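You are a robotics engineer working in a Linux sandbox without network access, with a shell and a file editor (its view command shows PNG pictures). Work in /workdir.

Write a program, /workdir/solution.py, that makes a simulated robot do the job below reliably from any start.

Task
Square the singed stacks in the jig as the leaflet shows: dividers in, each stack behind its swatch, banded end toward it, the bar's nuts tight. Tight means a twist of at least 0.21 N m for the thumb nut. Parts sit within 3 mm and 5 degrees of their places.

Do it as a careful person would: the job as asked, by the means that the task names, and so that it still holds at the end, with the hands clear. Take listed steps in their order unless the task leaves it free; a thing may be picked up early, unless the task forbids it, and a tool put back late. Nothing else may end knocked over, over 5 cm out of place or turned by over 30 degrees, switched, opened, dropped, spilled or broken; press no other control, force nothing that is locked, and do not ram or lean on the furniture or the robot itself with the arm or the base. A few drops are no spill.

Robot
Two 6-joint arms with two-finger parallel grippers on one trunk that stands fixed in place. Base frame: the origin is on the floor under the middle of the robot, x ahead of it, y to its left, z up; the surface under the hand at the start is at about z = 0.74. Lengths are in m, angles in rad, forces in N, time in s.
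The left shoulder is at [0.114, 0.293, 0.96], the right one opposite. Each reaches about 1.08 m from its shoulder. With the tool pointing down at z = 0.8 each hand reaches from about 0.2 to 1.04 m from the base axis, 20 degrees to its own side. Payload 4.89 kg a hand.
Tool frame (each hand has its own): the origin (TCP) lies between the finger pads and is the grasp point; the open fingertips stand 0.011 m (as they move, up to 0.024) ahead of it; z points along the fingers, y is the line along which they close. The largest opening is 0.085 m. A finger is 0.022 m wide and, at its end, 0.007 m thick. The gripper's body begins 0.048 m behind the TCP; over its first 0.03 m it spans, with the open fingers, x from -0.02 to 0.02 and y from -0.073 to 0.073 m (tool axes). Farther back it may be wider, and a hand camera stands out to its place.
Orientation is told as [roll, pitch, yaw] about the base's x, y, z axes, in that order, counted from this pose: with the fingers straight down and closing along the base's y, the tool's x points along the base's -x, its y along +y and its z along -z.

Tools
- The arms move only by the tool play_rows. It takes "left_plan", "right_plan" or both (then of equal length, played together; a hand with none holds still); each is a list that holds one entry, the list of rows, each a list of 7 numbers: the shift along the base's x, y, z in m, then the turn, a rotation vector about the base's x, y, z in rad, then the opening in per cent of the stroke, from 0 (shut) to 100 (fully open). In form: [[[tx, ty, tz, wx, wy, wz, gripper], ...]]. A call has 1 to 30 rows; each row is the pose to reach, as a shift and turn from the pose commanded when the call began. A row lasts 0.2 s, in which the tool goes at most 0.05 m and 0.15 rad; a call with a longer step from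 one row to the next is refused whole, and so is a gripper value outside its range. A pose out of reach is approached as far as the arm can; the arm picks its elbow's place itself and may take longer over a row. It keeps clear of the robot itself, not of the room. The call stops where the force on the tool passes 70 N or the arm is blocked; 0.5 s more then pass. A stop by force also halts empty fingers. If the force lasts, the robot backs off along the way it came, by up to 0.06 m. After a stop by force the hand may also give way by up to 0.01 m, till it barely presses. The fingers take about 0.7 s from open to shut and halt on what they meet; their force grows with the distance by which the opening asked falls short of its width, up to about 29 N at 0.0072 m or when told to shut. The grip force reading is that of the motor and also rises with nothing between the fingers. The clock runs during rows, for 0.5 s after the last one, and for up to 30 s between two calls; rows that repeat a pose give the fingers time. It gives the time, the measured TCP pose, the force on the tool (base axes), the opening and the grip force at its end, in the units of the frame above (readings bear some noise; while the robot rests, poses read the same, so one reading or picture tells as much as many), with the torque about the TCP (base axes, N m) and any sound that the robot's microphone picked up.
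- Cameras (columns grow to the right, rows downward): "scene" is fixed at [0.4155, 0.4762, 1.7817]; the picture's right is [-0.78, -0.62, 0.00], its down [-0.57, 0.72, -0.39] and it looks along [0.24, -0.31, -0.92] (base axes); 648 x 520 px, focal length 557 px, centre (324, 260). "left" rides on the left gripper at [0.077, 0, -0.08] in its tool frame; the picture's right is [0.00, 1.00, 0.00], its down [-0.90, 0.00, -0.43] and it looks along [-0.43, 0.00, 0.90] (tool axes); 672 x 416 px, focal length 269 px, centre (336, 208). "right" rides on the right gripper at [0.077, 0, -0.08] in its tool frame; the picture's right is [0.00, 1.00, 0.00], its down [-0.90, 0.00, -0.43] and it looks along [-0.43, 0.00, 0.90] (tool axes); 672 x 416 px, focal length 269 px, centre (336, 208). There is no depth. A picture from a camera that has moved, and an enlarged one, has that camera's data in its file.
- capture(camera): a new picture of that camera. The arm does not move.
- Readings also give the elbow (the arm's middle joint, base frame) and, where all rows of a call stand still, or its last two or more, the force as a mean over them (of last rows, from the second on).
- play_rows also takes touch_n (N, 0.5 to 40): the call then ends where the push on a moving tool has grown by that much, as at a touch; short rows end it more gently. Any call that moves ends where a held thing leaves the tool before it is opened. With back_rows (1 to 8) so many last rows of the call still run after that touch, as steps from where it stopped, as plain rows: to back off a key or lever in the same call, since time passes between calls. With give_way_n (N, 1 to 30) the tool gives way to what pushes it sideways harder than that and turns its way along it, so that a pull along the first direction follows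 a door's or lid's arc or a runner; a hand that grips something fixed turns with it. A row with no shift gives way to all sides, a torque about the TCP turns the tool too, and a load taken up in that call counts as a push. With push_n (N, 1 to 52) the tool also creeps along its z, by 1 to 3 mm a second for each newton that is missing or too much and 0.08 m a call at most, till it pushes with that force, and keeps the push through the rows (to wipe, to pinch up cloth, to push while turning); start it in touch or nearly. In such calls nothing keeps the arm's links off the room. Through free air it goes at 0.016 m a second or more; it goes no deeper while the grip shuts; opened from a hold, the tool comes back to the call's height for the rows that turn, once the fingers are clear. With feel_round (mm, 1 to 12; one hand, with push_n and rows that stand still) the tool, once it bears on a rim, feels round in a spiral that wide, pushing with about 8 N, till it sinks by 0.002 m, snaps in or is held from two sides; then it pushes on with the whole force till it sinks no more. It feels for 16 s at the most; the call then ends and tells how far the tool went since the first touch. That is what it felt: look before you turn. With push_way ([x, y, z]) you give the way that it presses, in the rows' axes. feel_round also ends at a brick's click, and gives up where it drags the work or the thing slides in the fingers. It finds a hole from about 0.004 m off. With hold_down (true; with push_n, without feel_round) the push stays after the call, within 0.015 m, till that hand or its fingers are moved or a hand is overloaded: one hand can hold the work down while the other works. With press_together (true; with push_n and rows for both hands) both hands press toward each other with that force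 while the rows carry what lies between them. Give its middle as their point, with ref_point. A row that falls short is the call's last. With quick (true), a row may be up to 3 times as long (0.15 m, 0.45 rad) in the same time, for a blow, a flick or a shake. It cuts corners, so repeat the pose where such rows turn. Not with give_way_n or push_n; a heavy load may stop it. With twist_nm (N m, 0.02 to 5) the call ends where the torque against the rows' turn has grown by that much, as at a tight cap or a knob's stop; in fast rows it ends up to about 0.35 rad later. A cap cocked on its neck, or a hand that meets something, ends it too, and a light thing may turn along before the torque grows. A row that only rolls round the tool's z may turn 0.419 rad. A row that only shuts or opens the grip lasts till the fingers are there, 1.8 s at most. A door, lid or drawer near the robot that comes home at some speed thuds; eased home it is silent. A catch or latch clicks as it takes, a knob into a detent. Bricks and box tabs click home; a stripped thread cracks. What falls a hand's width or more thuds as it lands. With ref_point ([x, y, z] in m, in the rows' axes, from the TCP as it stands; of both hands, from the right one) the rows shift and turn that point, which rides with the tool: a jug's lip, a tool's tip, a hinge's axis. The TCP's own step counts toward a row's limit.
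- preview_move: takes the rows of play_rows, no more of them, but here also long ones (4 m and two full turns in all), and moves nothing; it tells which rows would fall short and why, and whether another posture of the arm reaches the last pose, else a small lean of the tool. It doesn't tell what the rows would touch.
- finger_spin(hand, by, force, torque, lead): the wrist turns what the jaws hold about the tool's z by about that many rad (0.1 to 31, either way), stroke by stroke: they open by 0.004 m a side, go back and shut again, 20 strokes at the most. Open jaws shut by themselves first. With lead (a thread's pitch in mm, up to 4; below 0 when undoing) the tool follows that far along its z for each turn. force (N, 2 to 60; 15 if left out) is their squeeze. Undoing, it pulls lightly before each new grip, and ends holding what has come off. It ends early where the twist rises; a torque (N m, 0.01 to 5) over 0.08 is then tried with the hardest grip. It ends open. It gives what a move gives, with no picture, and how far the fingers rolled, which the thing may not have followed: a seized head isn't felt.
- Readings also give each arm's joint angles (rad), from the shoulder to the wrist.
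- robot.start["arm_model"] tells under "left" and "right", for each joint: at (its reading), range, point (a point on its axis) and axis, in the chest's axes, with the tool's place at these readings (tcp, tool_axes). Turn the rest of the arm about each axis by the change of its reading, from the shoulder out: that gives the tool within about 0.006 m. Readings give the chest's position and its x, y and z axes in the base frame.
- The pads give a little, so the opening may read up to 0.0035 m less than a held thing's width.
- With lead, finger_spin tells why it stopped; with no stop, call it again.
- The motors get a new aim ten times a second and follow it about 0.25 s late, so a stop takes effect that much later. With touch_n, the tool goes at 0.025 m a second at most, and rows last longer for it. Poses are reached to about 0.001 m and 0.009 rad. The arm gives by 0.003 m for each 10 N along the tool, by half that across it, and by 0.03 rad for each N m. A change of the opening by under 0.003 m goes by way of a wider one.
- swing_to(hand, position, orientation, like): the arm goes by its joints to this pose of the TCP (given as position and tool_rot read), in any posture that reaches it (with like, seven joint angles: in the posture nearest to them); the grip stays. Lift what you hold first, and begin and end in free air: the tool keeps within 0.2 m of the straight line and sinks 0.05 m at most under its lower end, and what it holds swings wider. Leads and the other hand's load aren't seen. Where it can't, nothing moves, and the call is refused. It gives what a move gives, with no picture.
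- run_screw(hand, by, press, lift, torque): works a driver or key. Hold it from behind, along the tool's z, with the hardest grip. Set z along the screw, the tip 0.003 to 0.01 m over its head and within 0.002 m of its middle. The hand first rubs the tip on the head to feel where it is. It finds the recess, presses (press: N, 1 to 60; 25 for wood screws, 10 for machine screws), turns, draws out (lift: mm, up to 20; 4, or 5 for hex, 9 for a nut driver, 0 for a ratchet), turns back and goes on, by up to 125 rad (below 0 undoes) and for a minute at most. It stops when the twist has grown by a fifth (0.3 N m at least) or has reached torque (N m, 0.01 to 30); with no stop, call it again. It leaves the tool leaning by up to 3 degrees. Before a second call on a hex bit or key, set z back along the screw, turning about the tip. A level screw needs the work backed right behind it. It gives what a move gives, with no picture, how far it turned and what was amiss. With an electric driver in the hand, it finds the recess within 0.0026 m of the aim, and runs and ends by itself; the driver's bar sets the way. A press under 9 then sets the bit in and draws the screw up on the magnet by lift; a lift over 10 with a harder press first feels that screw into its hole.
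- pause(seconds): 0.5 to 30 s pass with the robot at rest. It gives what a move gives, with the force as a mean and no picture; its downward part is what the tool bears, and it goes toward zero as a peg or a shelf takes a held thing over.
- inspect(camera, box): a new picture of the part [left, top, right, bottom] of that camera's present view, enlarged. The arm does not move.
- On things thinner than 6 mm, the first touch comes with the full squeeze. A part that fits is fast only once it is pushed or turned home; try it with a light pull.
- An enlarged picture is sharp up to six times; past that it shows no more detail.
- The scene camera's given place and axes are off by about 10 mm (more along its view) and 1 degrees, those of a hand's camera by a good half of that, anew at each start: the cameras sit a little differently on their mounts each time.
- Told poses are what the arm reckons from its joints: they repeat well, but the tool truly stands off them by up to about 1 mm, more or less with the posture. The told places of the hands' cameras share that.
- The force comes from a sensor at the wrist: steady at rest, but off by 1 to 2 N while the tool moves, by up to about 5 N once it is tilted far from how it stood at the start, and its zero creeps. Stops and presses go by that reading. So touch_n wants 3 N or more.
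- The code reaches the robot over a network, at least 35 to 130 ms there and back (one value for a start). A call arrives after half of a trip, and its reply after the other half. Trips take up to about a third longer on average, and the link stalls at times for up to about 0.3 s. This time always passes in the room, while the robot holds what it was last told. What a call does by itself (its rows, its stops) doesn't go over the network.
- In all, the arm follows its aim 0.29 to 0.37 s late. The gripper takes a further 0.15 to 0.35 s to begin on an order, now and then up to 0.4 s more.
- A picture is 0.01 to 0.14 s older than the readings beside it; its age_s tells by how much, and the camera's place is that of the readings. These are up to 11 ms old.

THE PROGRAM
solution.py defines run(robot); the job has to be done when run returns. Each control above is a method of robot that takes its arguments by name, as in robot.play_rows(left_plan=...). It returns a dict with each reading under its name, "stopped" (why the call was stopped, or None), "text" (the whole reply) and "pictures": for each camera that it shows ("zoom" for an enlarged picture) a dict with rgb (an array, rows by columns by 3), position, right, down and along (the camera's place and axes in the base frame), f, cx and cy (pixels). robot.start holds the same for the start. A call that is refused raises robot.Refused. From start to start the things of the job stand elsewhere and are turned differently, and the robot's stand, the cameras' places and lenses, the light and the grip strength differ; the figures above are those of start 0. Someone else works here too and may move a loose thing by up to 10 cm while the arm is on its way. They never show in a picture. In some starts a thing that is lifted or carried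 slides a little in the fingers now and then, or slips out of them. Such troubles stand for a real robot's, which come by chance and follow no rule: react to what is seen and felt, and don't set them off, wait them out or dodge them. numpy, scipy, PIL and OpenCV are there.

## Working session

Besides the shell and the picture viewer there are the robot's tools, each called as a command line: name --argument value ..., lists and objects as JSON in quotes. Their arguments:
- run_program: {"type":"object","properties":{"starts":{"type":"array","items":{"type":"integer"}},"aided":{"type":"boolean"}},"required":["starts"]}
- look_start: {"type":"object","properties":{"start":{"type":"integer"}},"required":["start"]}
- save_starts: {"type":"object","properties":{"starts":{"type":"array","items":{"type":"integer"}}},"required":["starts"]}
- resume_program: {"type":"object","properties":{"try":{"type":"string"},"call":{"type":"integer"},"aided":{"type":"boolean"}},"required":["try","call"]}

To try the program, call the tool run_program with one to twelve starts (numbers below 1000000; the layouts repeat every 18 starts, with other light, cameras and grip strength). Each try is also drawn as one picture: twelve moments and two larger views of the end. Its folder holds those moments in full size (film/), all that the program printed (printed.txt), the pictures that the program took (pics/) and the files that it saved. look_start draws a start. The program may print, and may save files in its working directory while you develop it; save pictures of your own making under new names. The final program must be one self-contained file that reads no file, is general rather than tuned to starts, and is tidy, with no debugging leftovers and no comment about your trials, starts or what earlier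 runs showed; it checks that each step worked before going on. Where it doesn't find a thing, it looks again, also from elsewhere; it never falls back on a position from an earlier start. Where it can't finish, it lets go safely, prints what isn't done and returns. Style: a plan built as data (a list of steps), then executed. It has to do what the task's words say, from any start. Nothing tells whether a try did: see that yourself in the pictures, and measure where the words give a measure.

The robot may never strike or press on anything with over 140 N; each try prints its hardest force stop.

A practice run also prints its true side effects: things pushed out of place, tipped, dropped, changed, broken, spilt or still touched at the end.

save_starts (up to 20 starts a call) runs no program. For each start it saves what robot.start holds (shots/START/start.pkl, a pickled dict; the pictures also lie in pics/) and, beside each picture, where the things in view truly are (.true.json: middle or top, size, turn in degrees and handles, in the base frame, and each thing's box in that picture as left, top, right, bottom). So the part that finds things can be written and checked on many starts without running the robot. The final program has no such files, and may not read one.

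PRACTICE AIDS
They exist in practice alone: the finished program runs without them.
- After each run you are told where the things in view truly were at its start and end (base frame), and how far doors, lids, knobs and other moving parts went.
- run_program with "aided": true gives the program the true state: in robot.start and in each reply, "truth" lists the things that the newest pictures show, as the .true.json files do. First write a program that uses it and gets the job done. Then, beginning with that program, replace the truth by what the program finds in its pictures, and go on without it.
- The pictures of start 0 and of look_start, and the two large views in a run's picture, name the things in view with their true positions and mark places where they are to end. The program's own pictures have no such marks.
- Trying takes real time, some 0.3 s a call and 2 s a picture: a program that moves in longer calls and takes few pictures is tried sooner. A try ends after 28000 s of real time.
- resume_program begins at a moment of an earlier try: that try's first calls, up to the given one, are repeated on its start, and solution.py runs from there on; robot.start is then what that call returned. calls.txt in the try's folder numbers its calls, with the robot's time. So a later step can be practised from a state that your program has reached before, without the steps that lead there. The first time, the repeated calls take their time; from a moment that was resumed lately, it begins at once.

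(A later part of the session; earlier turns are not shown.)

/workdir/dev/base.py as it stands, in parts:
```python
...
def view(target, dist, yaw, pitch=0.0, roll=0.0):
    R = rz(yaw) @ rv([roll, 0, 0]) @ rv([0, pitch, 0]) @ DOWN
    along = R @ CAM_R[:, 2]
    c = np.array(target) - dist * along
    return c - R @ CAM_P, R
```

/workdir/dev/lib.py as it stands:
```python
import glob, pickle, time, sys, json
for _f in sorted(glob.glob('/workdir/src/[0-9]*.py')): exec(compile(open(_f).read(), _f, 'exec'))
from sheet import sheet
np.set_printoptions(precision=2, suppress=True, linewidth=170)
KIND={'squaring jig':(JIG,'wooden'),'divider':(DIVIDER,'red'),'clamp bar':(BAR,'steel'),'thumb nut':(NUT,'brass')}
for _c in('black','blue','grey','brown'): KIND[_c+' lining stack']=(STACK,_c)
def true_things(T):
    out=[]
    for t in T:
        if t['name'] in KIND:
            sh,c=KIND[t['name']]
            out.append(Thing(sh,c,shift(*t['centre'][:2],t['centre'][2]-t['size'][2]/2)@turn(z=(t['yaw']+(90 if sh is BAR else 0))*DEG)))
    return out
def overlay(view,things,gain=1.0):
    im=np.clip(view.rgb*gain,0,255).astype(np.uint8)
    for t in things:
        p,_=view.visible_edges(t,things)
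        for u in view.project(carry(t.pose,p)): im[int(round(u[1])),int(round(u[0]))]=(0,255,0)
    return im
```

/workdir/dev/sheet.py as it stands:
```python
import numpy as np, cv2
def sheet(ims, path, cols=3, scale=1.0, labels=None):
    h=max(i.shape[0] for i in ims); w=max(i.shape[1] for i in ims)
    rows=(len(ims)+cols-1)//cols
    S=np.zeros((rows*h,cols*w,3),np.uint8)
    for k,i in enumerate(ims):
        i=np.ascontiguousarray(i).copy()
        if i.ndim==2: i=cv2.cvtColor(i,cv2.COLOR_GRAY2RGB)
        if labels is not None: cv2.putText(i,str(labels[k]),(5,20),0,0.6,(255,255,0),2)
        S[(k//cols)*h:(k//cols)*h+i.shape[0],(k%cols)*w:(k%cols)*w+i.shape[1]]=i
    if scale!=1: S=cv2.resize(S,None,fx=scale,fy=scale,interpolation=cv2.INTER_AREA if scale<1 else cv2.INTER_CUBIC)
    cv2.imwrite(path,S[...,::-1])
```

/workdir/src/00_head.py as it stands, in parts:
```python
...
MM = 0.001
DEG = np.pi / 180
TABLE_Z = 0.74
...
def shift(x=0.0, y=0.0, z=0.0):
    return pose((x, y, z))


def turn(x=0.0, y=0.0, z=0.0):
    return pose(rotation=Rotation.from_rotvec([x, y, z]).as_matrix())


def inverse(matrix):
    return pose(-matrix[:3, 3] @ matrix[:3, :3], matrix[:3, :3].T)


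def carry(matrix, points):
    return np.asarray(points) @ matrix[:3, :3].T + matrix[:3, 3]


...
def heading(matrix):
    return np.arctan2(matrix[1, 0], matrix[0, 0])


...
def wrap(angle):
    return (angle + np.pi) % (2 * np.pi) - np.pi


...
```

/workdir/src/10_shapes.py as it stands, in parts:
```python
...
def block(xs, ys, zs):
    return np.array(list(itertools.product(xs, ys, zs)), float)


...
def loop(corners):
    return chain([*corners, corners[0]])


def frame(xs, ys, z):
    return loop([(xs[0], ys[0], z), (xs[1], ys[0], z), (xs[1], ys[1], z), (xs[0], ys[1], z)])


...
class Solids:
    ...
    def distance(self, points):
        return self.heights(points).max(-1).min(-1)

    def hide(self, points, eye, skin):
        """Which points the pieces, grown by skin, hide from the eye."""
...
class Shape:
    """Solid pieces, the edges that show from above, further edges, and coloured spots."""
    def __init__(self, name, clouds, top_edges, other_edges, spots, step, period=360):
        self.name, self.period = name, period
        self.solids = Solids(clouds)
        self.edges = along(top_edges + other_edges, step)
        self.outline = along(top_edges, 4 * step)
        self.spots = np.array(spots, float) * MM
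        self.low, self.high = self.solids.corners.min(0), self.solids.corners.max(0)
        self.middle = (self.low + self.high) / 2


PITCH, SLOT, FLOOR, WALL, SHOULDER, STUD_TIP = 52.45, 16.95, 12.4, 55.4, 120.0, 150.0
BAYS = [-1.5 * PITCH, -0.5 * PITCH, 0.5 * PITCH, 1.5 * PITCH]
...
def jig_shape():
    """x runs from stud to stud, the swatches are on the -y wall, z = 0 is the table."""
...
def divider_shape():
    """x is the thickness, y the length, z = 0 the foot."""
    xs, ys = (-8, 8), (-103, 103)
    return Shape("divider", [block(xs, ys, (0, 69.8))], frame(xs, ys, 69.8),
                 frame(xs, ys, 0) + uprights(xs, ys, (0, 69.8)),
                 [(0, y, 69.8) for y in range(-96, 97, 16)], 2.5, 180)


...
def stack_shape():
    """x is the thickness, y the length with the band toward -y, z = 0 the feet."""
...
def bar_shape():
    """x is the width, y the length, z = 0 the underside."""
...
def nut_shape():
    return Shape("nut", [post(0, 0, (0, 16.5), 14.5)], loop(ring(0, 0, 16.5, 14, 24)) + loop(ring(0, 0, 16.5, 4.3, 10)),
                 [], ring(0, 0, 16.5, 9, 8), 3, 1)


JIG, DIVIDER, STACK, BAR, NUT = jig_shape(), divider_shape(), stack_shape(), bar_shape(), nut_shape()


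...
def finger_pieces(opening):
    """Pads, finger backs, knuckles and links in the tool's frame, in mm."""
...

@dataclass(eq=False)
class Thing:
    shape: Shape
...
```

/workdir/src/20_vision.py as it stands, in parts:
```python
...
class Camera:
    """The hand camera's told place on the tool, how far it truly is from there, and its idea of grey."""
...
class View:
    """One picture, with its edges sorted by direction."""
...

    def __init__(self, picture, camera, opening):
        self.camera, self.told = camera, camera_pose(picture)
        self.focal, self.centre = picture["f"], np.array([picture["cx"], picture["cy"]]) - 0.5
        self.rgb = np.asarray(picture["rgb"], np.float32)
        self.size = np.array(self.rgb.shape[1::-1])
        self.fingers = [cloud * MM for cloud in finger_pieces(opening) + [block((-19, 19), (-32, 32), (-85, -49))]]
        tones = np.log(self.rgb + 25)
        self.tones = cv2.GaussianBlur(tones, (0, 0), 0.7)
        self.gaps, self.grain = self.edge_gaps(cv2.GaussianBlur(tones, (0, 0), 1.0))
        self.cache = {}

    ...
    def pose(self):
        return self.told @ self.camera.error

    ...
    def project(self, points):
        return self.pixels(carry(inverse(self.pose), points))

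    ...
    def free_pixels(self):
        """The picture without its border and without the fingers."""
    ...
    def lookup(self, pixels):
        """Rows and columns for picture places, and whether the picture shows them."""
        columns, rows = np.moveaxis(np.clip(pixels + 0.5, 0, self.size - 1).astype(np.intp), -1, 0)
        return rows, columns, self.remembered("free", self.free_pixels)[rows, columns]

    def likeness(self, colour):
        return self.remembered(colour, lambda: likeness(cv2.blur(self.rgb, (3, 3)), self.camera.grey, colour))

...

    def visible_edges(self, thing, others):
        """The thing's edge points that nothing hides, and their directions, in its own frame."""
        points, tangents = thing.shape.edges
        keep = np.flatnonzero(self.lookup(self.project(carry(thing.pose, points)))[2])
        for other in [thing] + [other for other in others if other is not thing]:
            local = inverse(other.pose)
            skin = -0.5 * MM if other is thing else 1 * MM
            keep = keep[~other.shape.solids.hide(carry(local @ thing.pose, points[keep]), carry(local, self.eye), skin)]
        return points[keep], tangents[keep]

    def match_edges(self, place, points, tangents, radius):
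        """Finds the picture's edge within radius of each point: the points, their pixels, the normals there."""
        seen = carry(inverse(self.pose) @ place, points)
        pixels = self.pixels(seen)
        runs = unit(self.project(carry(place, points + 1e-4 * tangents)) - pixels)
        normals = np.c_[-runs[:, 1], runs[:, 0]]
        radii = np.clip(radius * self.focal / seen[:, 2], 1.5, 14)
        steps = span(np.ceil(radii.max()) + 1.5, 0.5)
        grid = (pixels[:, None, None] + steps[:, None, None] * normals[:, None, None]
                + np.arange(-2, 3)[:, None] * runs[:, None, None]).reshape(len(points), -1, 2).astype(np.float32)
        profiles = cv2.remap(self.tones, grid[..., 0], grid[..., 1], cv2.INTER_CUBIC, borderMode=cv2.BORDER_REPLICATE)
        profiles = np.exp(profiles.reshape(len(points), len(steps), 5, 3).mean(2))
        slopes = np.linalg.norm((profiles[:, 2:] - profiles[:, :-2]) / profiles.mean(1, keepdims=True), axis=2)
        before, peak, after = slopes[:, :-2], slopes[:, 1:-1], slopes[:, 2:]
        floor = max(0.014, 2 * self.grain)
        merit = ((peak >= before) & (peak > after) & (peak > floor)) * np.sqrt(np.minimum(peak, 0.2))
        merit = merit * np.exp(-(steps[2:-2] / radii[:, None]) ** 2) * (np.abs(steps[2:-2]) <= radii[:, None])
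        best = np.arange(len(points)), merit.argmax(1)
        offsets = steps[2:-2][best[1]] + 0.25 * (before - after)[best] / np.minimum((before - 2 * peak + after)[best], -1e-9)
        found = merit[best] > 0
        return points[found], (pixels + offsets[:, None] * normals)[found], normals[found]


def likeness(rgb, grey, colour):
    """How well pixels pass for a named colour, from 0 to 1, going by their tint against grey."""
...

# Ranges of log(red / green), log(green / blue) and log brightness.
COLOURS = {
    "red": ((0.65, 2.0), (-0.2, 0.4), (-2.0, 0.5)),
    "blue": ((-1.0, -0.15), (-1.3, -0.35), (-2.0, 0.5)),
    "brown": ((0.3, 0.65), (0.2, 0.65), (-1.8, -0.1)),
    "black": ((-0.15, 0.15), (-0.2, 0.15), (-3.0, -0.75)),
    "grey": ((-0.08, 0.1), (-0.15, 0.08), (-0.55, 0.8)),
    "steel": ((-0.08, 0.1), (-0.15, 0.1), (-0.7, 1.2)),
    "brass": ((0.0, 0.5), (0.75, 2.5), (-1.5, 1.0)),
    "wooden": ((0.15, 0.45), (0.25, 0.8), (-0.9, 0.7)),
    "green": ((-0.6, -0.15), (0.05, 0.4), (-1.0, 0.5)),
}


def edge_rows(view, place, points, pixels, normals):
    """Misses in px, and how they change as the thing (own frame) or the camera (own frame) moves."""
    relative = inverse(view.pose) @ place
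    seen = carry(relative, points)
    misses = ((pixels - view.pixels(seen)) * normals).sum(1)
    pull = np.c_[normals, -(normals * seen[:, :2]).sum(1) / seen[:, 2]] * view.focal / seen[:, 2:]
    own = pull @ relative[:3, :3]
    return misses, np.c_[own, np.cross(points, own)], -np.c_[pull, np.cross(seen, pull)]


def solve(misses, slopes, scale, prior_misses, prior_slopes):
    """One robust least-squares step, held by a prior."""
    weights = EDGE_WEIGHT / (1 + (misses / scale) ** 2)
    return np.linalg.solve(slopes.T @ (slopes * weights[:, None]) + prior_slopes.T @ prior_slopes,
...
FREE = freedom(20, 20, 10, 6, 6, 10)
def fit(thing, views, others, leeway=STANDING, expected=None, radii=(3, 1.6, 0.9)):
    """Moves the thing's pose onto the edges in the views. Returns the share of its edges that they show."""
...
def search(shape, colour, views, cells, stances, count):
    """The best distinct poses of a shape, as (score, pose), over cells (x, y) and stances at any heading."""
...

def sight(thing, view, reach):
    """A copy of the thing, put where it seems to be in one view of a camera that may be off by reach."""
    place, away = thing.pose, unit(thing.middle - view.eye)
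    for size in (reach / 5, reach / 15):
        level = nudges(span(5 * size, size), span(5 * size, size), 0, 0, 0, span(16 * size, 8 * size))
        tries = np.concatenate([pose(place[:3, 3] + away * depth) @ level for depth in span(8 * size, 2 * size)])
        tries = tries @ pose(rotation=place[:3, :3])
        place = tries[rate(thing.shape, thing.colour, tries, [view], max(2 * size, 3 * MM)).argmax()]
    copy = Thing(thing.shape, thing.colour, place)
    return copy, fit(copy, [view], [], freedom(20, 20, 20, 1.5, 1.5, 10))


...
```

View /workdir/tmp/a.png

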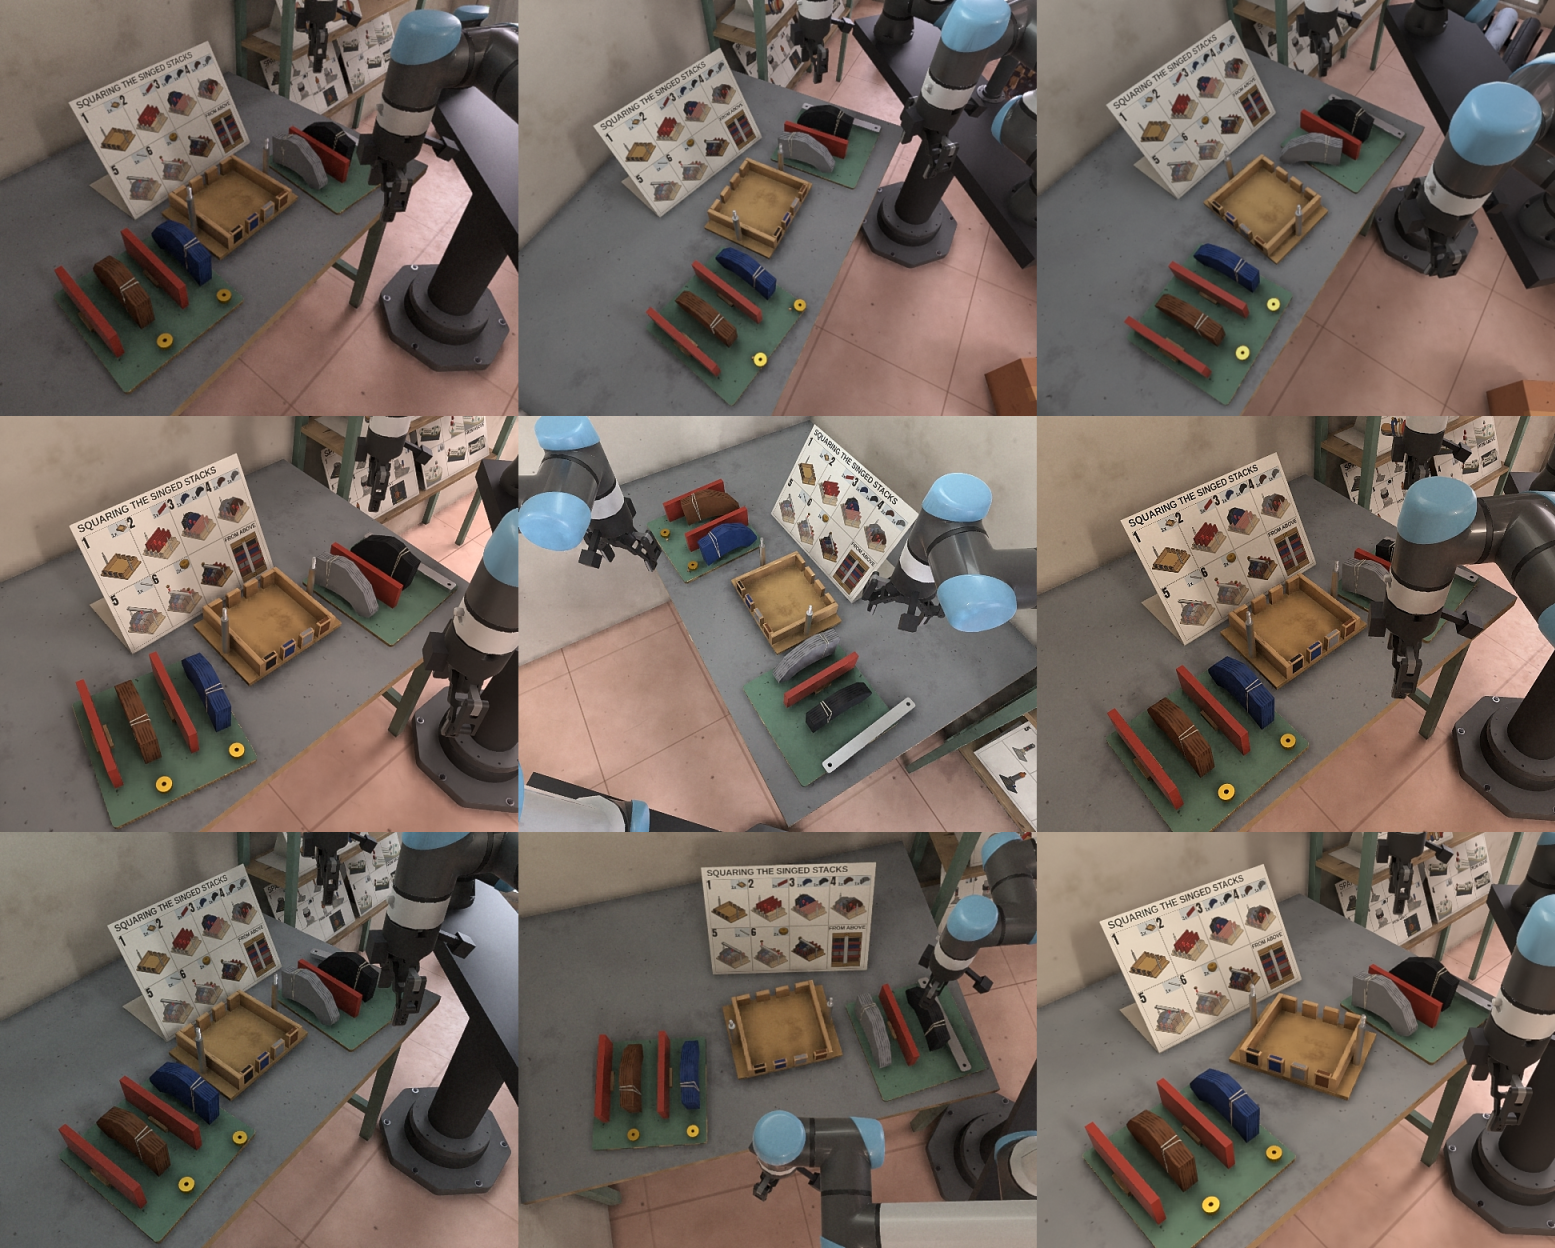

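```bash
cd /workdir && python3 - <<'E'
s=open('src/10_shapes.py').read()
s=s.replace('''JIG, DIVIDER, STACK, BAR, NUT = jig_shape(), divider_shape(), stack_shape(), bar_shape(), nut_shape()
''','''def leaflet_shape():
    """A card that leans back from its foot at -y."""
    face = [(-210, -96.5, 0), (210, -96.5, 0), (210, 37, 265), (-210, 37, 265)]
    spots = [(x, -96.5 + 133.5 * part, 265 * part) for x in range(-200, 201, 50) for part in (0.03, 0.45, 0.98)]
    return Shape("leaflet", [np.array(face + [(-210, 96.5, 0), (210, 96.5, 0)])], loop(face), [], spots, 6)


JIG, DIVIDER, STACK, BAR, NUT = jig_shape(), divider_shape(), stack_shape(), bar_shape(), nut_shape()
LEAFLET = leaflet_shape()
''')
open('src/10_shapes.py','w').write(s)
s=open('src/20_vision.py').read()
s=s.replace('''    def __init__(self, picture, camera, opening):''','''    def __init__(self, picture, camera, opening=None):''')
s=s.replace('''        self.fingers = [cloud * MM for cloud in finger_pieces(opening) + [block((-19, 19), (-32, 32), (-85, -49))]]
''','''        self.fingers = [] if opening is None else [cloud * MM for cloud in finger_pieces(opening) + [PALM]]
''')
i=s.index('# Ranges of log'); j=s.index('def edge_rows')
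s=s[:i]+'''# Ranges of log(red / green), log(green / blue) and log brightness.
COLOURS = {
    "red": ((0.65, 2.0), (-0.2, 0.4), (-2.0, 0.5)),
    "blue": ((-1.0, -0.15), (-1.3, -0.3), (-2.0, 0.5)),
    "brown": ((0.3, 0.6), (0.15, 0.6), (-1.8, -0.2)),
    "black": ((-0.15, 0.12), (-0.2, 0.12), (-3.0, -0.75)),
    "grey": ((-0.08, 0.1), (-0.15, 0.08), (-0.5, 0.8)),
    "steel": ((-0.08, 0.1), (-0.15, 0.1), (-0.6, 1.2)),
    "brass": ((-0.05, 0.5), (0.55, 2.5), (-1.5, 1.2)),
    "wooden": ((0.15, 0.4), (0.22, 0.7), (-0.7, 0.7)),
    "green": ((-0.7, -0.15), (0.0, 0.4), (-1.0, 0.5)),
    "white": ((-0.05, 0.18), (-0.05, 0.25), (0.3, 1.5)),
}


def grey_of(views):
    """What grey looks like to a camera: the middle of the pixels with little tint."""
    pixels = np.concatenate([view.rgb[view.free_pixels()][::17] for view in views])
    tint = np.zeros(2)
    for limit in (0.3, 0.15, 0.08):
        tints = np.diff(np.log(pixels + 6), axis=1)
        plain = (np.abs(tints - tint).max(1) < limit) & (pixels.sum(1) > 100)
        tint = np.median(tints[plain], 0)
    return np.median(pixels[plain], 0)


'''+s[j:]
open('src/20_vision.py','w').write(s)
s=open('src/10_shapes.py').read()
s=s.replace('''@dataclass(eq=False)
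class Thing''','''PALM = block((-19, 19), (-32, 32), (-85, -49))


@dataclass(eq=False)
class Thing''')
open('src/10_shapes.py','w').write(s)
E
cd dev && cat > t5.py <<'E'
from lib import *
ims=[]
for s in range(18):
    T=json.load(open(glob.glob(f'../shots/{s}/pics/*scene.true.json')[0]))
    st=pickle.load(open(f'../shots/{s}/start.pkl','rb')); p=st['pictures']['scene']
    j=[t for t in T if t['name']=='squaring jig'][0]; l=([t for t in T if t['name']=='squaring leaflet']+[None])[0]
    cam=Camera(pose()); V=View(p,cam); cam.grey=grey_of([V]); t0=time.time()
    cells=np.array(list(itertools.product(np.arange(0.2,1.25,0.008),np.arange(-0.7,0.9,0.008))))
    r=search(JIG,'wooden',[V],cells,[shift(z=TABLE_Z)],6); t1=time.time()
    q=search(LEAFLET,'white',[V],cells,[shift(z=TABLE_Z)],3); t2=time.time()
    print(s,cam.grey,'%.1f %.1f'%(t1-t0,t2-t1),[(round(float(a),2),*np.int32((b[:2,3]-j['centre'][:2])*1000).tolist(),round(wrap(heading(b)-j['yaw']*DEG)/DEG)) for a,b in r[:3]],'|',[(round(float(a),2),*np.int32((b[:2,3]-l['centre'][:2])*1000).tolist(),round(wrap(heading(b)-l['yaw']*DEG)/DEG)) for a,b in q[:2]] if l else '')
    if s in (0,4,8,17):
        im=overlay(V,[Thing(JIG,'',r[0][1]),Thing(LEAFLET,'',q[0][1])]); im[V.likeness('green')>0.6]=(0,255,255); ims.append(im)
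sheet(ims,'../tmp/a.png',2)
E
python3 t5.py
```

```text
Traceback (most recent call last):
  File "/workdir/dev/t5.py", line 6, in <module>
    j=[t for t in T if t['name']=='squaring jig'][0]; l=([t for t in T if t['name']=='squaring leaflet']+[None])[0]
                       ~^^^^^^^^
TypeError: string indices must be integers, not 'str'
```

View /workdir/tmp/a.png

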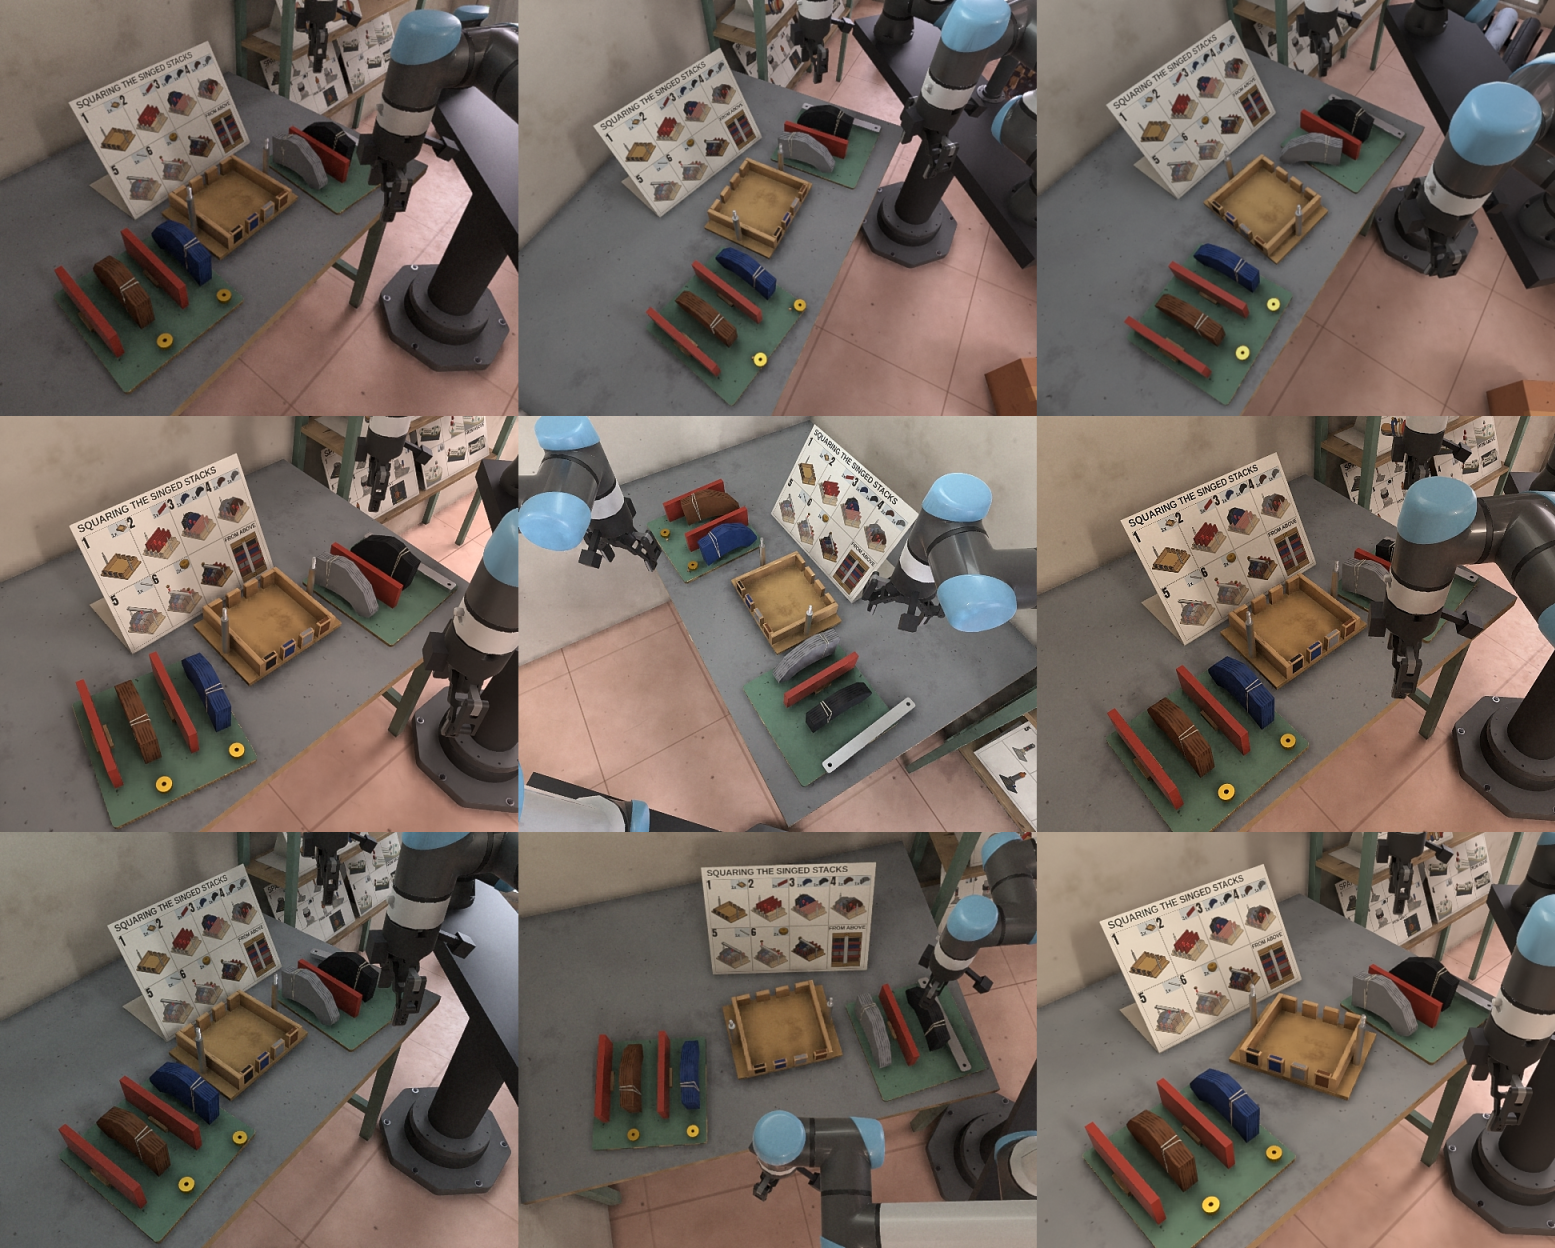

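```bash
cd /workdir/dev && sed -i "s|    st=pickle.load|    T=T['things']; st=pickle.load|" t5.py && python3 t5.py
```

```text
0 [108. 101.  95.] 0.6 0.5 [(0.62, -6, -6, 0), (0.42, -2, -1, -1), (0.42, -8, -8, 179)] | [(0.55, 9, -18, 0), (0.48, -4, -9, 0)]
1 [91. 86. 84.] 0.5 0.8 [(0.4, 0, -35, -1), (0.35, 0, -34, 179), (0.33, 4, -36, -179)] | [(0.39, 21, -62, 0), (0.38, 16, -48, 0)]
2 [105. 104. 104.] 0.5 0.5 [(0.65, 2, 7, 1), (0.53, 0, 9, -179), (0.48, 9, 1, -178)] | [(0.58, 11, 1, 2), (0.33, 7, 21, 5)]
3 [114. 117. 121.] 0.5 0.5 [(0.47, -8, -6, 0), (0.41, -8, -7, -180), (0.39, -14, -2, -180)] | [(0.43, -1, -3, 1), (0.38, -10, -38, 2)]
4 [101. 101. 102.] 0.7 0.5 [(0.47, 4, 0, 0), (0.39, 7, 0, -179), (0.34, 8, 16, 1)] | [(0.48, 8, -22, 1), (0.38, 2, 0, 4)]
5 [118. 109. 103.] 0.5 0.6 [(0.69, 1, 10, -2), (0.56, 0, 11, 179), (0.53, 8, 1, 180)] | 
6 [89. 89. 88.] 0.5 0.7 [(0.56, 9, 22, 1), (0.52, 10, 22, -179), (0.48, 1, 31, -179)] | [(0.57, 16, 11, 1), (0.42, 13, 22, 4)]
7 [138. 127. 123.] 0.5 0.7 [(0.51, -11, -11, 1), (0.46, -17, -18, 1), (0.42, -17, -17, -179)] | 
8 [132. 130. 128.] 0.4 0.5 [(0.54, 16, 22, 0), (0.45, 17, 24, -179), (0.4, 25, 17, -180)] | 
9 [105. 102. 104.] 0.6 0.6 [(0.45, 7, -5, 0), (0.36, 7, -1, -180), (0.35, 0, 2, 0)] | [(0.38, 7, -29, 1), (0.32, 12, -14, -2)]
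10 [113. 103.  95.] 0.4 0.6 [(0.64, 3, 17, 1), (0.55, -1, 21, -180), (0.51, -7, 27, 0)] | [(0.44, 11, 11, 1), (0.28, 15, 21, 3)]
11 [101.   99.5  97. ] 0.5 0.4 [(0.7, -3, 33, 0), (0.56, -11, 42, 0), (0.56, -4, 35, 180)] | [(0.57, 8, 20, 0), (0.55, -3, 34, 0)]
12 [124. 121. 114.] 0.5 0.7 [(0.38, -3, -11, -2), (0.34, -13, -1, -2), (0.33, -7, -19, 178)] | 
13 [94. 96. 95.] 0.6 0.7 [(0.63, 0, -6, 0), (0.52, 0, -5, -179), (0.46, 5, -11, -180)] | [(0.46, 10, -17, 1), (0.33, -20, -46, 1)]
14 [92. 88. 83.] 0.5 0.4 [(0.63, -21, 0, 0), (0.55, -23, 1, 180), (0.53, -31, 9, 0)] | [(0.43, -15, -10, 1), (0.4, -25, 5, 2)]
15 [133. 120. 113.] 0.5 0.4 [(0.27, 10, 2, 180), (0.25, 10, 1, -2), (0.25, 4, -5, -91)] | [(0.19, -27, -37, 118), (0.17, -55, -23, 117)]
16 [145. 137. 134.] 0.4 0.7 [(0.59, 4, 3, 0), (0.46, 2, 5, 180), (0.39, -5, 12, 0)] | 
17 [131. 123. 115.] 0.6 0.5 [(0.63, 20, 25, 1), (0.54, 20, 25, -179), (0.43, 30, 54, -180)] | 
```

```bash
cd /workdir/dev && sed -i "s|\[shift(z=TABLE_Z)\]|[shift(z=TABLE_Z+d) for d in span(0.04,0.02)]|g; s|(0,4,8,17)|(1,7,8,15)|" t5.py && python3 t5.py | cut -c1-170
```

```text
0 [108. 101.  95.] 3.0 2.9 [(0.62, -6, -6, 0), (0.6, -12, 1, 0), (0.48, -11, 2, -180)] | [(0.55, 9, -18, 0), (0.54, -6, -5, 0)]
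1 [91. 86. 84.] 2.6 4.2 [(0.57, 0, -7, -1), (0.46, 4, -13, 179), (0.45, -2, 17, -1)] | [(0.54, 7, -25, 0), (0.53, -3, 12, 1)]
2 [105. 104. 104.] 2.6 3.3 [(0.65, 2, 7, 1), (0.56, 2, -9, 1), (0.53, 0, 9, -179)] | [(0.58, 11, 1, 2), (0.46, 13, -16, 1)]
3 [114. 117. 121.] 2.7 2.6 [(0.63, -11, 9, 0), (0.62, -11, 32, 0), (0.52, -13, 11, -180)] | [(0.62, -9, 30, 1), (0.57, 1, 0, 1)]
4 [101. 101. 102.] 3.1 2.8 [(0.7, 6, 12, 0), (0.57, 7, 13, 180), (0.52, 7, 28, 0)] | [(0.54, 7, -2, 4), (0.53, 7, 23, 1)]
5 [118. 109. 103.] 2.8 3.2 [(0.69, 1, 10, -2), (0.58, 2, 50, -2), (0.56, 0, 11, 179)] | 
6 [89. 89. 88.] 2.6 3.8 [(0.61, 8, 8, 1), (0.56, 9, 22, 1), (0.52, 10, 22, -179)] | [(0.58, 18, -1, 0), (0.58, 14, 11, 1)]
7 [138. 127. 123.] 2.4 4.0 [(0.51, -11, -11, 1), (0.46, -17, -18, 1), (0.42, -14, -16, -179)] | 
8 [132. 130. 128.] 2.5 3.1 [(0.69, 1, 18, 0), (0.54, 16, 22, 0), (0.49, 42, 20, 0)] | 
9 [105. 102. 104.] 3.3 3.3 [(0.61, 9, 7, 0), (0.48, 8, 9, -180), (0.47, 12, 27, 0)] | [(0.55, 17, 30, 0), (0.55, 18, 0, 1)]
10 [113. 103.  95.] 3.2 2.9 [(0.64, 3, 17, 1), (0.55, -1, 21, -180), (0.53, -1, 64, 0)] | [(0.44, 11, 11, 1), (0.44, 24, -15, 1)]
11 [101.   99.5  97. ] 2.5 2.0 [(0.7, -3, 33, 0), (0.62, -8, 37, 0), (0.52, -8, 37, 180)] | [(0.59, 1, 27, 0), (0.57, 5, 19, 0)]
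12 [124. 121. 114.] 2.9 3.6 [(0.55, -2, 0, -1), (0.48, 1, 15, -1), (0.39, 0, 18, 178)] | 
13 [94. 96. 95.] 2.9 3.3 [(0.63, 0, -6, 0), (0.52, 0, -5, -179), (0.47, 4, -24, 1)] | [(0.46, 10, -17, 1), (0.42, 20, -48, 1)]
14 [92. 88. 83.] 2.5 2.1 [(0.64, -26, 7, 0), (0.63, -21, 0, 0), (0.5, -16, -5, 0)] | [(0.58, -20, -3, 1), (0.52, -6, -15, 0)]
15 [133. 120. 113.] 2.7 1.9 [(0.3, -13, -6, -1), (0.28, 35, 10, -1), (0.25, 10, 1, -2)] | [(0.19, 23, -46, 117), (0.19, -9, -38, 117)]
16 [145. 137. 134.] 2.5 3.4 [(0.59, 4, 3, 0), (0.51, -14, 4, 0), (0.46, 2, 5, 180)] | 
17 [131. 123. 115.] 2.8 2.3 [(0.63, 20, 25, 1), (0.54, 20, 25, -179), (0.54, 19, 1, 0)] | 
```

View /workdir/tmp/a.png

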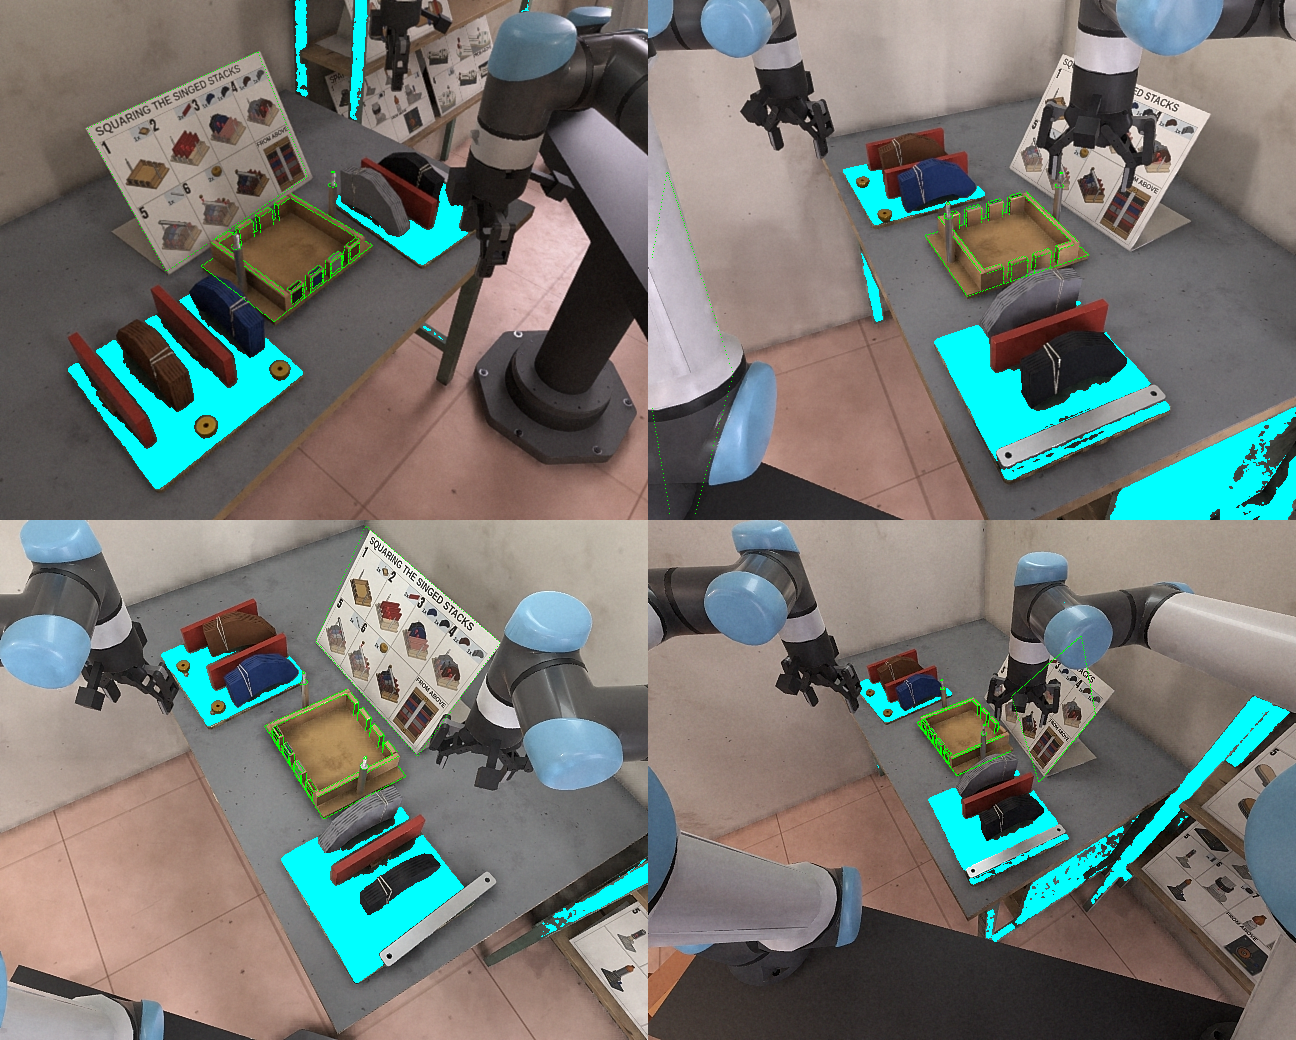

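```bash
cd /workdir && python3 - <<'E'
s=open('src/20_vision.py').read()
i=s.index('def sight(')
s=s[:i]+'''def tint(thing, views, others):
    """How well the thing's visible spots have its colour, from 0 to 1."""
    spots, marks = carry(thing.pose, thing.shape.spots), []
    for view in views:
        rows, columns, shown = view.lookup(view.project(spots))
        shown &= ~view.hidden(spots, thing, others)
        marks.append(view.likeness(thing.colour)[rows[shown], columns[shown]])
    marks = np.concatenate(marks)
    return marks.sum() / max(len(marks), 2)


def overlaps(thing, others):
    core = carry(thing.pose, thing.shape.core)
    return any((other.shape.solids.distance(carry(inverse(other.pose), core)) < 0).mean() > 0.1
               for other in others if other is not thing)


def detect(shape, colour, views, cells, others, stances):
    """Things of this shape and colour as (certainty, thing), the likeliest first."""
    found = []
    for _, place in search(shape, colour, views, cells, stances, 8):
        for half_turn in range(1 + (shape.period == 360)):
            thing = Thing(shape, colour, shift(*place[:3, 3]) @ turn(z=half_turn * np.pi) @ pose(rotation=place[:3, :3]))
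            if not overlaps(thing, others):
                found.append((fit(thing, views, others, FREE, radii=(4, 2, 1)) * tint(thing, views, others), thing))
    return sorted(found, key=lambda entry: -entry[0])


'''+s[i:]
old=s[s.index('    def visible_edges'):s.index('    def match_edges')]
s=s.replace(old,'''    def hidden(self, points, thing, others):
        """Which of a thing's points (base frame) it hides itself or others hide."""
        hidden = np.zeros(len(points), bool)
        for other in [thing] + [other for other in others if other is not thing]:
            local, skin = inverse(other.pose), -0.5 * MM if other is thing else 1 * MM
            hidden[~hidden] = other.shape.solids.hide(carry(local, points[~hidden]), carry(local, self.eye), skin)
        return hidden

    def visible_edges(self, thing, others):
        """The thing's edge points that nothing hides, and their directions, in its own frame."""
        points, tangents = thing.shape.edges
        keep = np.flatnonzero(self.lookup(self.project(carry(thing.pose, points)))[2])
        keep = keep[~self.hidden(carry(thing.pose, points[keep]), thing, others)]
        return points[keep], tangents[keep]

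''')
open('src/20_vision.py','w').write(s)
s=open('src/10_shapes.py').read()
s=s.replace('''        self.middle = (self.low + self.high) / 2
''','''        self.middle = (self.low + self.high) / 2
        lattice = block(*np.linspace(self.low, self.high, 9)[1:-1].T)
        self.core = np.vstack([lattice[self.solids.distance(lattice) < 0], self.spots - (0, 0, 3 * MM)])
''')
open('src/10_shapes.py','w').write(s)
E
cd dev && cat > t6.py <<'E'
from lib import *
for s in (0,4,7,8,10,14,15,16):
    D=pickle.load(open(f'../runs/008_start{s}/log.pkl','rb')); L=D['log']; T=true_things(D['truth']); C=pickle.load(open(f'../tmp/cal{s}.pkl','rb'))
    cam=Camera(C['mount'],C['error']); V=[View(l['pic'],cam,l['width']) for l in L[:4]]; cam.grey=grey_of(V)
    jig=T[0]; jig.pose=C['poses'][0]; known=[jig]
    cells=np.array(list(itertools.product(np.arange(0.2,1.2,0.007),np.arange(-0.4,0.8,0.007))))
    print('start',s,cam.grey)
    for sh,c,n in ((DIVIDER,'red',3),(STACK,'blue',1),(STACK,'brown',1),(STACK,'black',1),(STACK,'grey',1),(BAR,'steel',1),(NUT,'brass',2),(LEAFLET,'white',1)):
        t0=time.time(); r=detect(sh,c,V,cells,known,[shift(z=TABLE_Z+0.005 if sh is not LEAFLET else TABLE_Z)]); o=''
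        def err(t):
            tt=[u for u in T if u.colour==c]
            if not tt: return 0,0
            u=min(tt,key=lambda u:np.linalg.norm(u.middle-t.middle)); p=sh.period*DEG
            return np.linalg.norm(u.middle-t.middle)*1e3,((heading(t.pose)-heading(u.pose)+p/2)%p-p/2)/DEG
        k=0
        for q,t in r:
            if k<n and not overlaps(t,known): known.append(t); k+=1; o+=' %.2f(%.1f,%.0f)'%(q,*err(t))
        bad=[(q,*err(t)) for q,t in r if err(t)[0]>8 or abs(err(t)[1])>8]
        print('   %-6s %.1fs'%(c,time.time()-t0),o,'| wrong:',' '.join('%.2f(%.0f,%.0f)'%b for b in bad[:2]))
E
python3 t6.py
```

```text
start 0 [120. 111. 104.]
   red    0.8s  0.85(1.2,-0) 0.79(1.9,1) 0.78(0.8,-0) | wrong: 0.59(11,0) 0.58(11,-0)
   blue   1.5s  0.78(0.4,-0) | wrong: 0.33(9,14) 0.32(10,-6)
   brown  1.6s  0.71(1.2,-0) | wrong: 0.35(5,180) 0.33(16,6)
   black  1.5s  0.83(1.5,1) | wrong: 0.45(4,-11) 0.34(20,-15)
   grey   4.2s  0.84(1.2,0) | wrong: 0.43(14,4) 0.38(438,-48)
   steel  2.0s  0.60(761.3,88) | wrong: 0.60(761,88) 0.56(1096,-3)
   brass  0.1s  0.97(1.8,-0) 0.11(9.8,0) | wrong: 0.11(10,0)
   white  1.8s  0.21(0.0,0) | wrong: 
start 4 [118. 120. 123.]
   red    0.8s  0.80(2.2,0) 0.79(0.9,1) 0.78(3.4,0) | wrong: 0.58(13,1) 0.56(18,1)
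   blue   1.5s  0.73(1.9,0) | wrong: 0.30(18,4) 0.30(2,-179)
   brown  1.5s  0.64(3.1,1) | wrong: 0.33(13,5) 0.28(3,180)
   black  1.6s  0.76(0.7,1) | wrong: 0.42(12,1) 0.34(17,1)
   grey   3.3s  0.80(1.5,0) | wrong: 0.38(15,-1) 0.29(6,180)
   steel  1.8s  0.77(88.6,1) | wrong: 0.77(89,1) 0.73(125,1)
   brass  0.1s  0.90(1.3,0) 0.83(2.4,0) | wrong: 
   white  1.3s  0.00(0.0,0) | wrong: 
start 7 [90. 91. 95.]
   red    0.8s  0.86(0.5,-0) 0.85(0.7,0) 0.82(0.9,-0) | wrong: 0.65(11,-0) 0.60(15,0)
   blue   1.4s  0.61(2.9,-2) | wrong: 0.35(10,9) 0.29(7,-8)
   brown  1.5s  0.68(0.8,-0) | wrong: 0.37(3,9) 0.31(13,9)
   black  1.5s  0.86(0.3,0) | wrong: 0.43(16,1) 0.41(9,-177)
   grey   4.1s  0.79(0.4,0) | wrong: 0.37(9,9) 0.35(29,178)
   steel  2.0s  0.84(63.4,0) | wrong: 0.84(63,0) 0.81(109,0)
   brass  0.1s  0.99(1.0,0) 0.97(0.4,-0) | wrong: 0.07(12,-0)
   white  1.7s  0.27(0.0,0) | wrong: 
start 8 [125. 119. 121.]
   red    0.7s  0.80(0.7,-0) 0.80(0.8,0) 0.80(1.8,0) | wrong: 0.59(13,-0) 0.55(15,0)
   blue   1.3s  0.77(1.1,-0) | wrong: 0.36(8,7) 0.28(8,-1)
   brown  1.4s  0.74(1.1,0) | wrong: 0.32(6,18) 0.30(17,1)
   black  1.5s  0.84(1.8,0) | wrong: 0.44(9,1) 0.33(23,0)
   grey   4.1s  0.81(0.7,0) | wrong: 0.32(21,4) 0.32(20,174)
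   steel  2.1s  0.98(1.7,-0) | wrong: 0.81(789,88) 0.71(762,88)
   brass  0.1s  0.93(1.1,-0) 0.92(1.4,-0) | wrong: 0.22(501,-0)
   white  1.8s  0.46(0.0,0) | wrong: 
start 10 [126. 116. 109.]
   red    0.8s  0.88(1.0,-0) 0.86(0.8,-0) 0.77(1.6,-0) | wrong: 0.63(15,-0) 0.59(40,-0)
   blue   1.5s  0.81(0.7,-0) | wrong: 0.41(10,12) 0.35(15,-2)
   brown  1.4s  0.75(0.9,-0) | wrong: 0.44(11,12) 0.33(13,-13)
   black  1.5s  0.87(1.0,-0) | wrong: 0.40(11,8) 0.39(19,0)
   grey   3.8s  0.61(3.4,-2) | wrong: 0.37(4,178) 0.35(33,-179)
   steel  2.0s  1.00(0.7,-0) | wrong: 0.70(100,-0) 0.63(246,-90)
   brass  0.1s  1.00(1.2,0) 0.99(0.9,0) | wrong: 
   white  1.8s  0.50(0.0,0) | wrong: 
start 14 [119. 111. 105.]
   red    0.8s  0.84(0.7,-0) 0.83(0.5,-0) 0.79(0.7,0) | wrong: 0.57(22,-0) 0.57(11,0)
   blue   1.4s  0.79(0.8,-0) | wrong: 0.32(20,-180) 0.31(13,13)
   brown  1.5s  0.78(0.4,-0) | wrong: 0.36(30,22) 0.34(3,179)
   black  1.7s  0.81(1.1,1) | wrong: 0.40(10,-3) 0.35(10,-174)
   grey   3.9s  0.60(5.7,-2) | wrong: 0.43(21,6) 0.39(14,5)
   steel  2.1s  0.50(1098.2,-7) | wrong: 0.50(1098,-7) 0.49(1099,-8)
   brass  0.1s  1.00(1.0,0) 0.99(0.7,0) | wrong: 
   white  1.8s  0.52(0.0,0) | wrong: 
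start 15 [110. 103.  98.]
   red    0.8s  0.90(1.9,0) 0.86(2.0,0) 0.67(3.7,2) | wrong: 0.56(21,0) 0.55(16,-0)
   blue   1.4s  0.80(1.2,0) | wrong: 0.35(14,-1) 0.33(5,-180)
   brown  1.6s  0.72(1.2,0) | wrong: 0.37(5,180) 0.34(9,-15)
   black  1.5s  0.86(1.7,0) | wrong: 0.37(7,-178) 0.35(1,-178)
   grey   3.8s  0.75(2.2,-0) | wrong: 0.38(12,13) 0.35(13,5)
   steel  2.0s  0.90(86.3,0) | wrong: 0.90(86,0) 0.89(58,0)
   brass  0.1s  1.00(1.6,0) 0.98(1.3,0) | wrong: 0.12(10,-0)
   white  1.7s  0.14(0.0,0) | wrong: 
start 16 [131. 132. 134.]
   red    0.8s  0.87(1.8,-0) 0.83(1.5,0) 0.81(1.9,-0) | wrong: 0.61(11,-0) 0.58(23,-0)
   blue   1.5s  0.75(1.6,-0) | wrong: 0.33(1,179) 0.30(11,15)
   brown  1.5s  0.68(1.1,-0) | wrong: 0.31(10,-12) 0.30(24,19)
   black  1.5s  0.83(1.0,0) | wrong: 0.53(10,-0) 0.41(2,-180)
   grey   4.1s  0.79(0.9,-0) | wrong: 0.39(36,180) 0.36(13,-3)
   steel  2.1s  0.88(108.7,0) | wrong: 0.88(109,0) 0.87(123,0)
   brass  0.1s  0.89(1.0,0) 0.81(1.1,0) | wrong: 
   white  1.7s  0.01(0.0,0) | wrong: 
```

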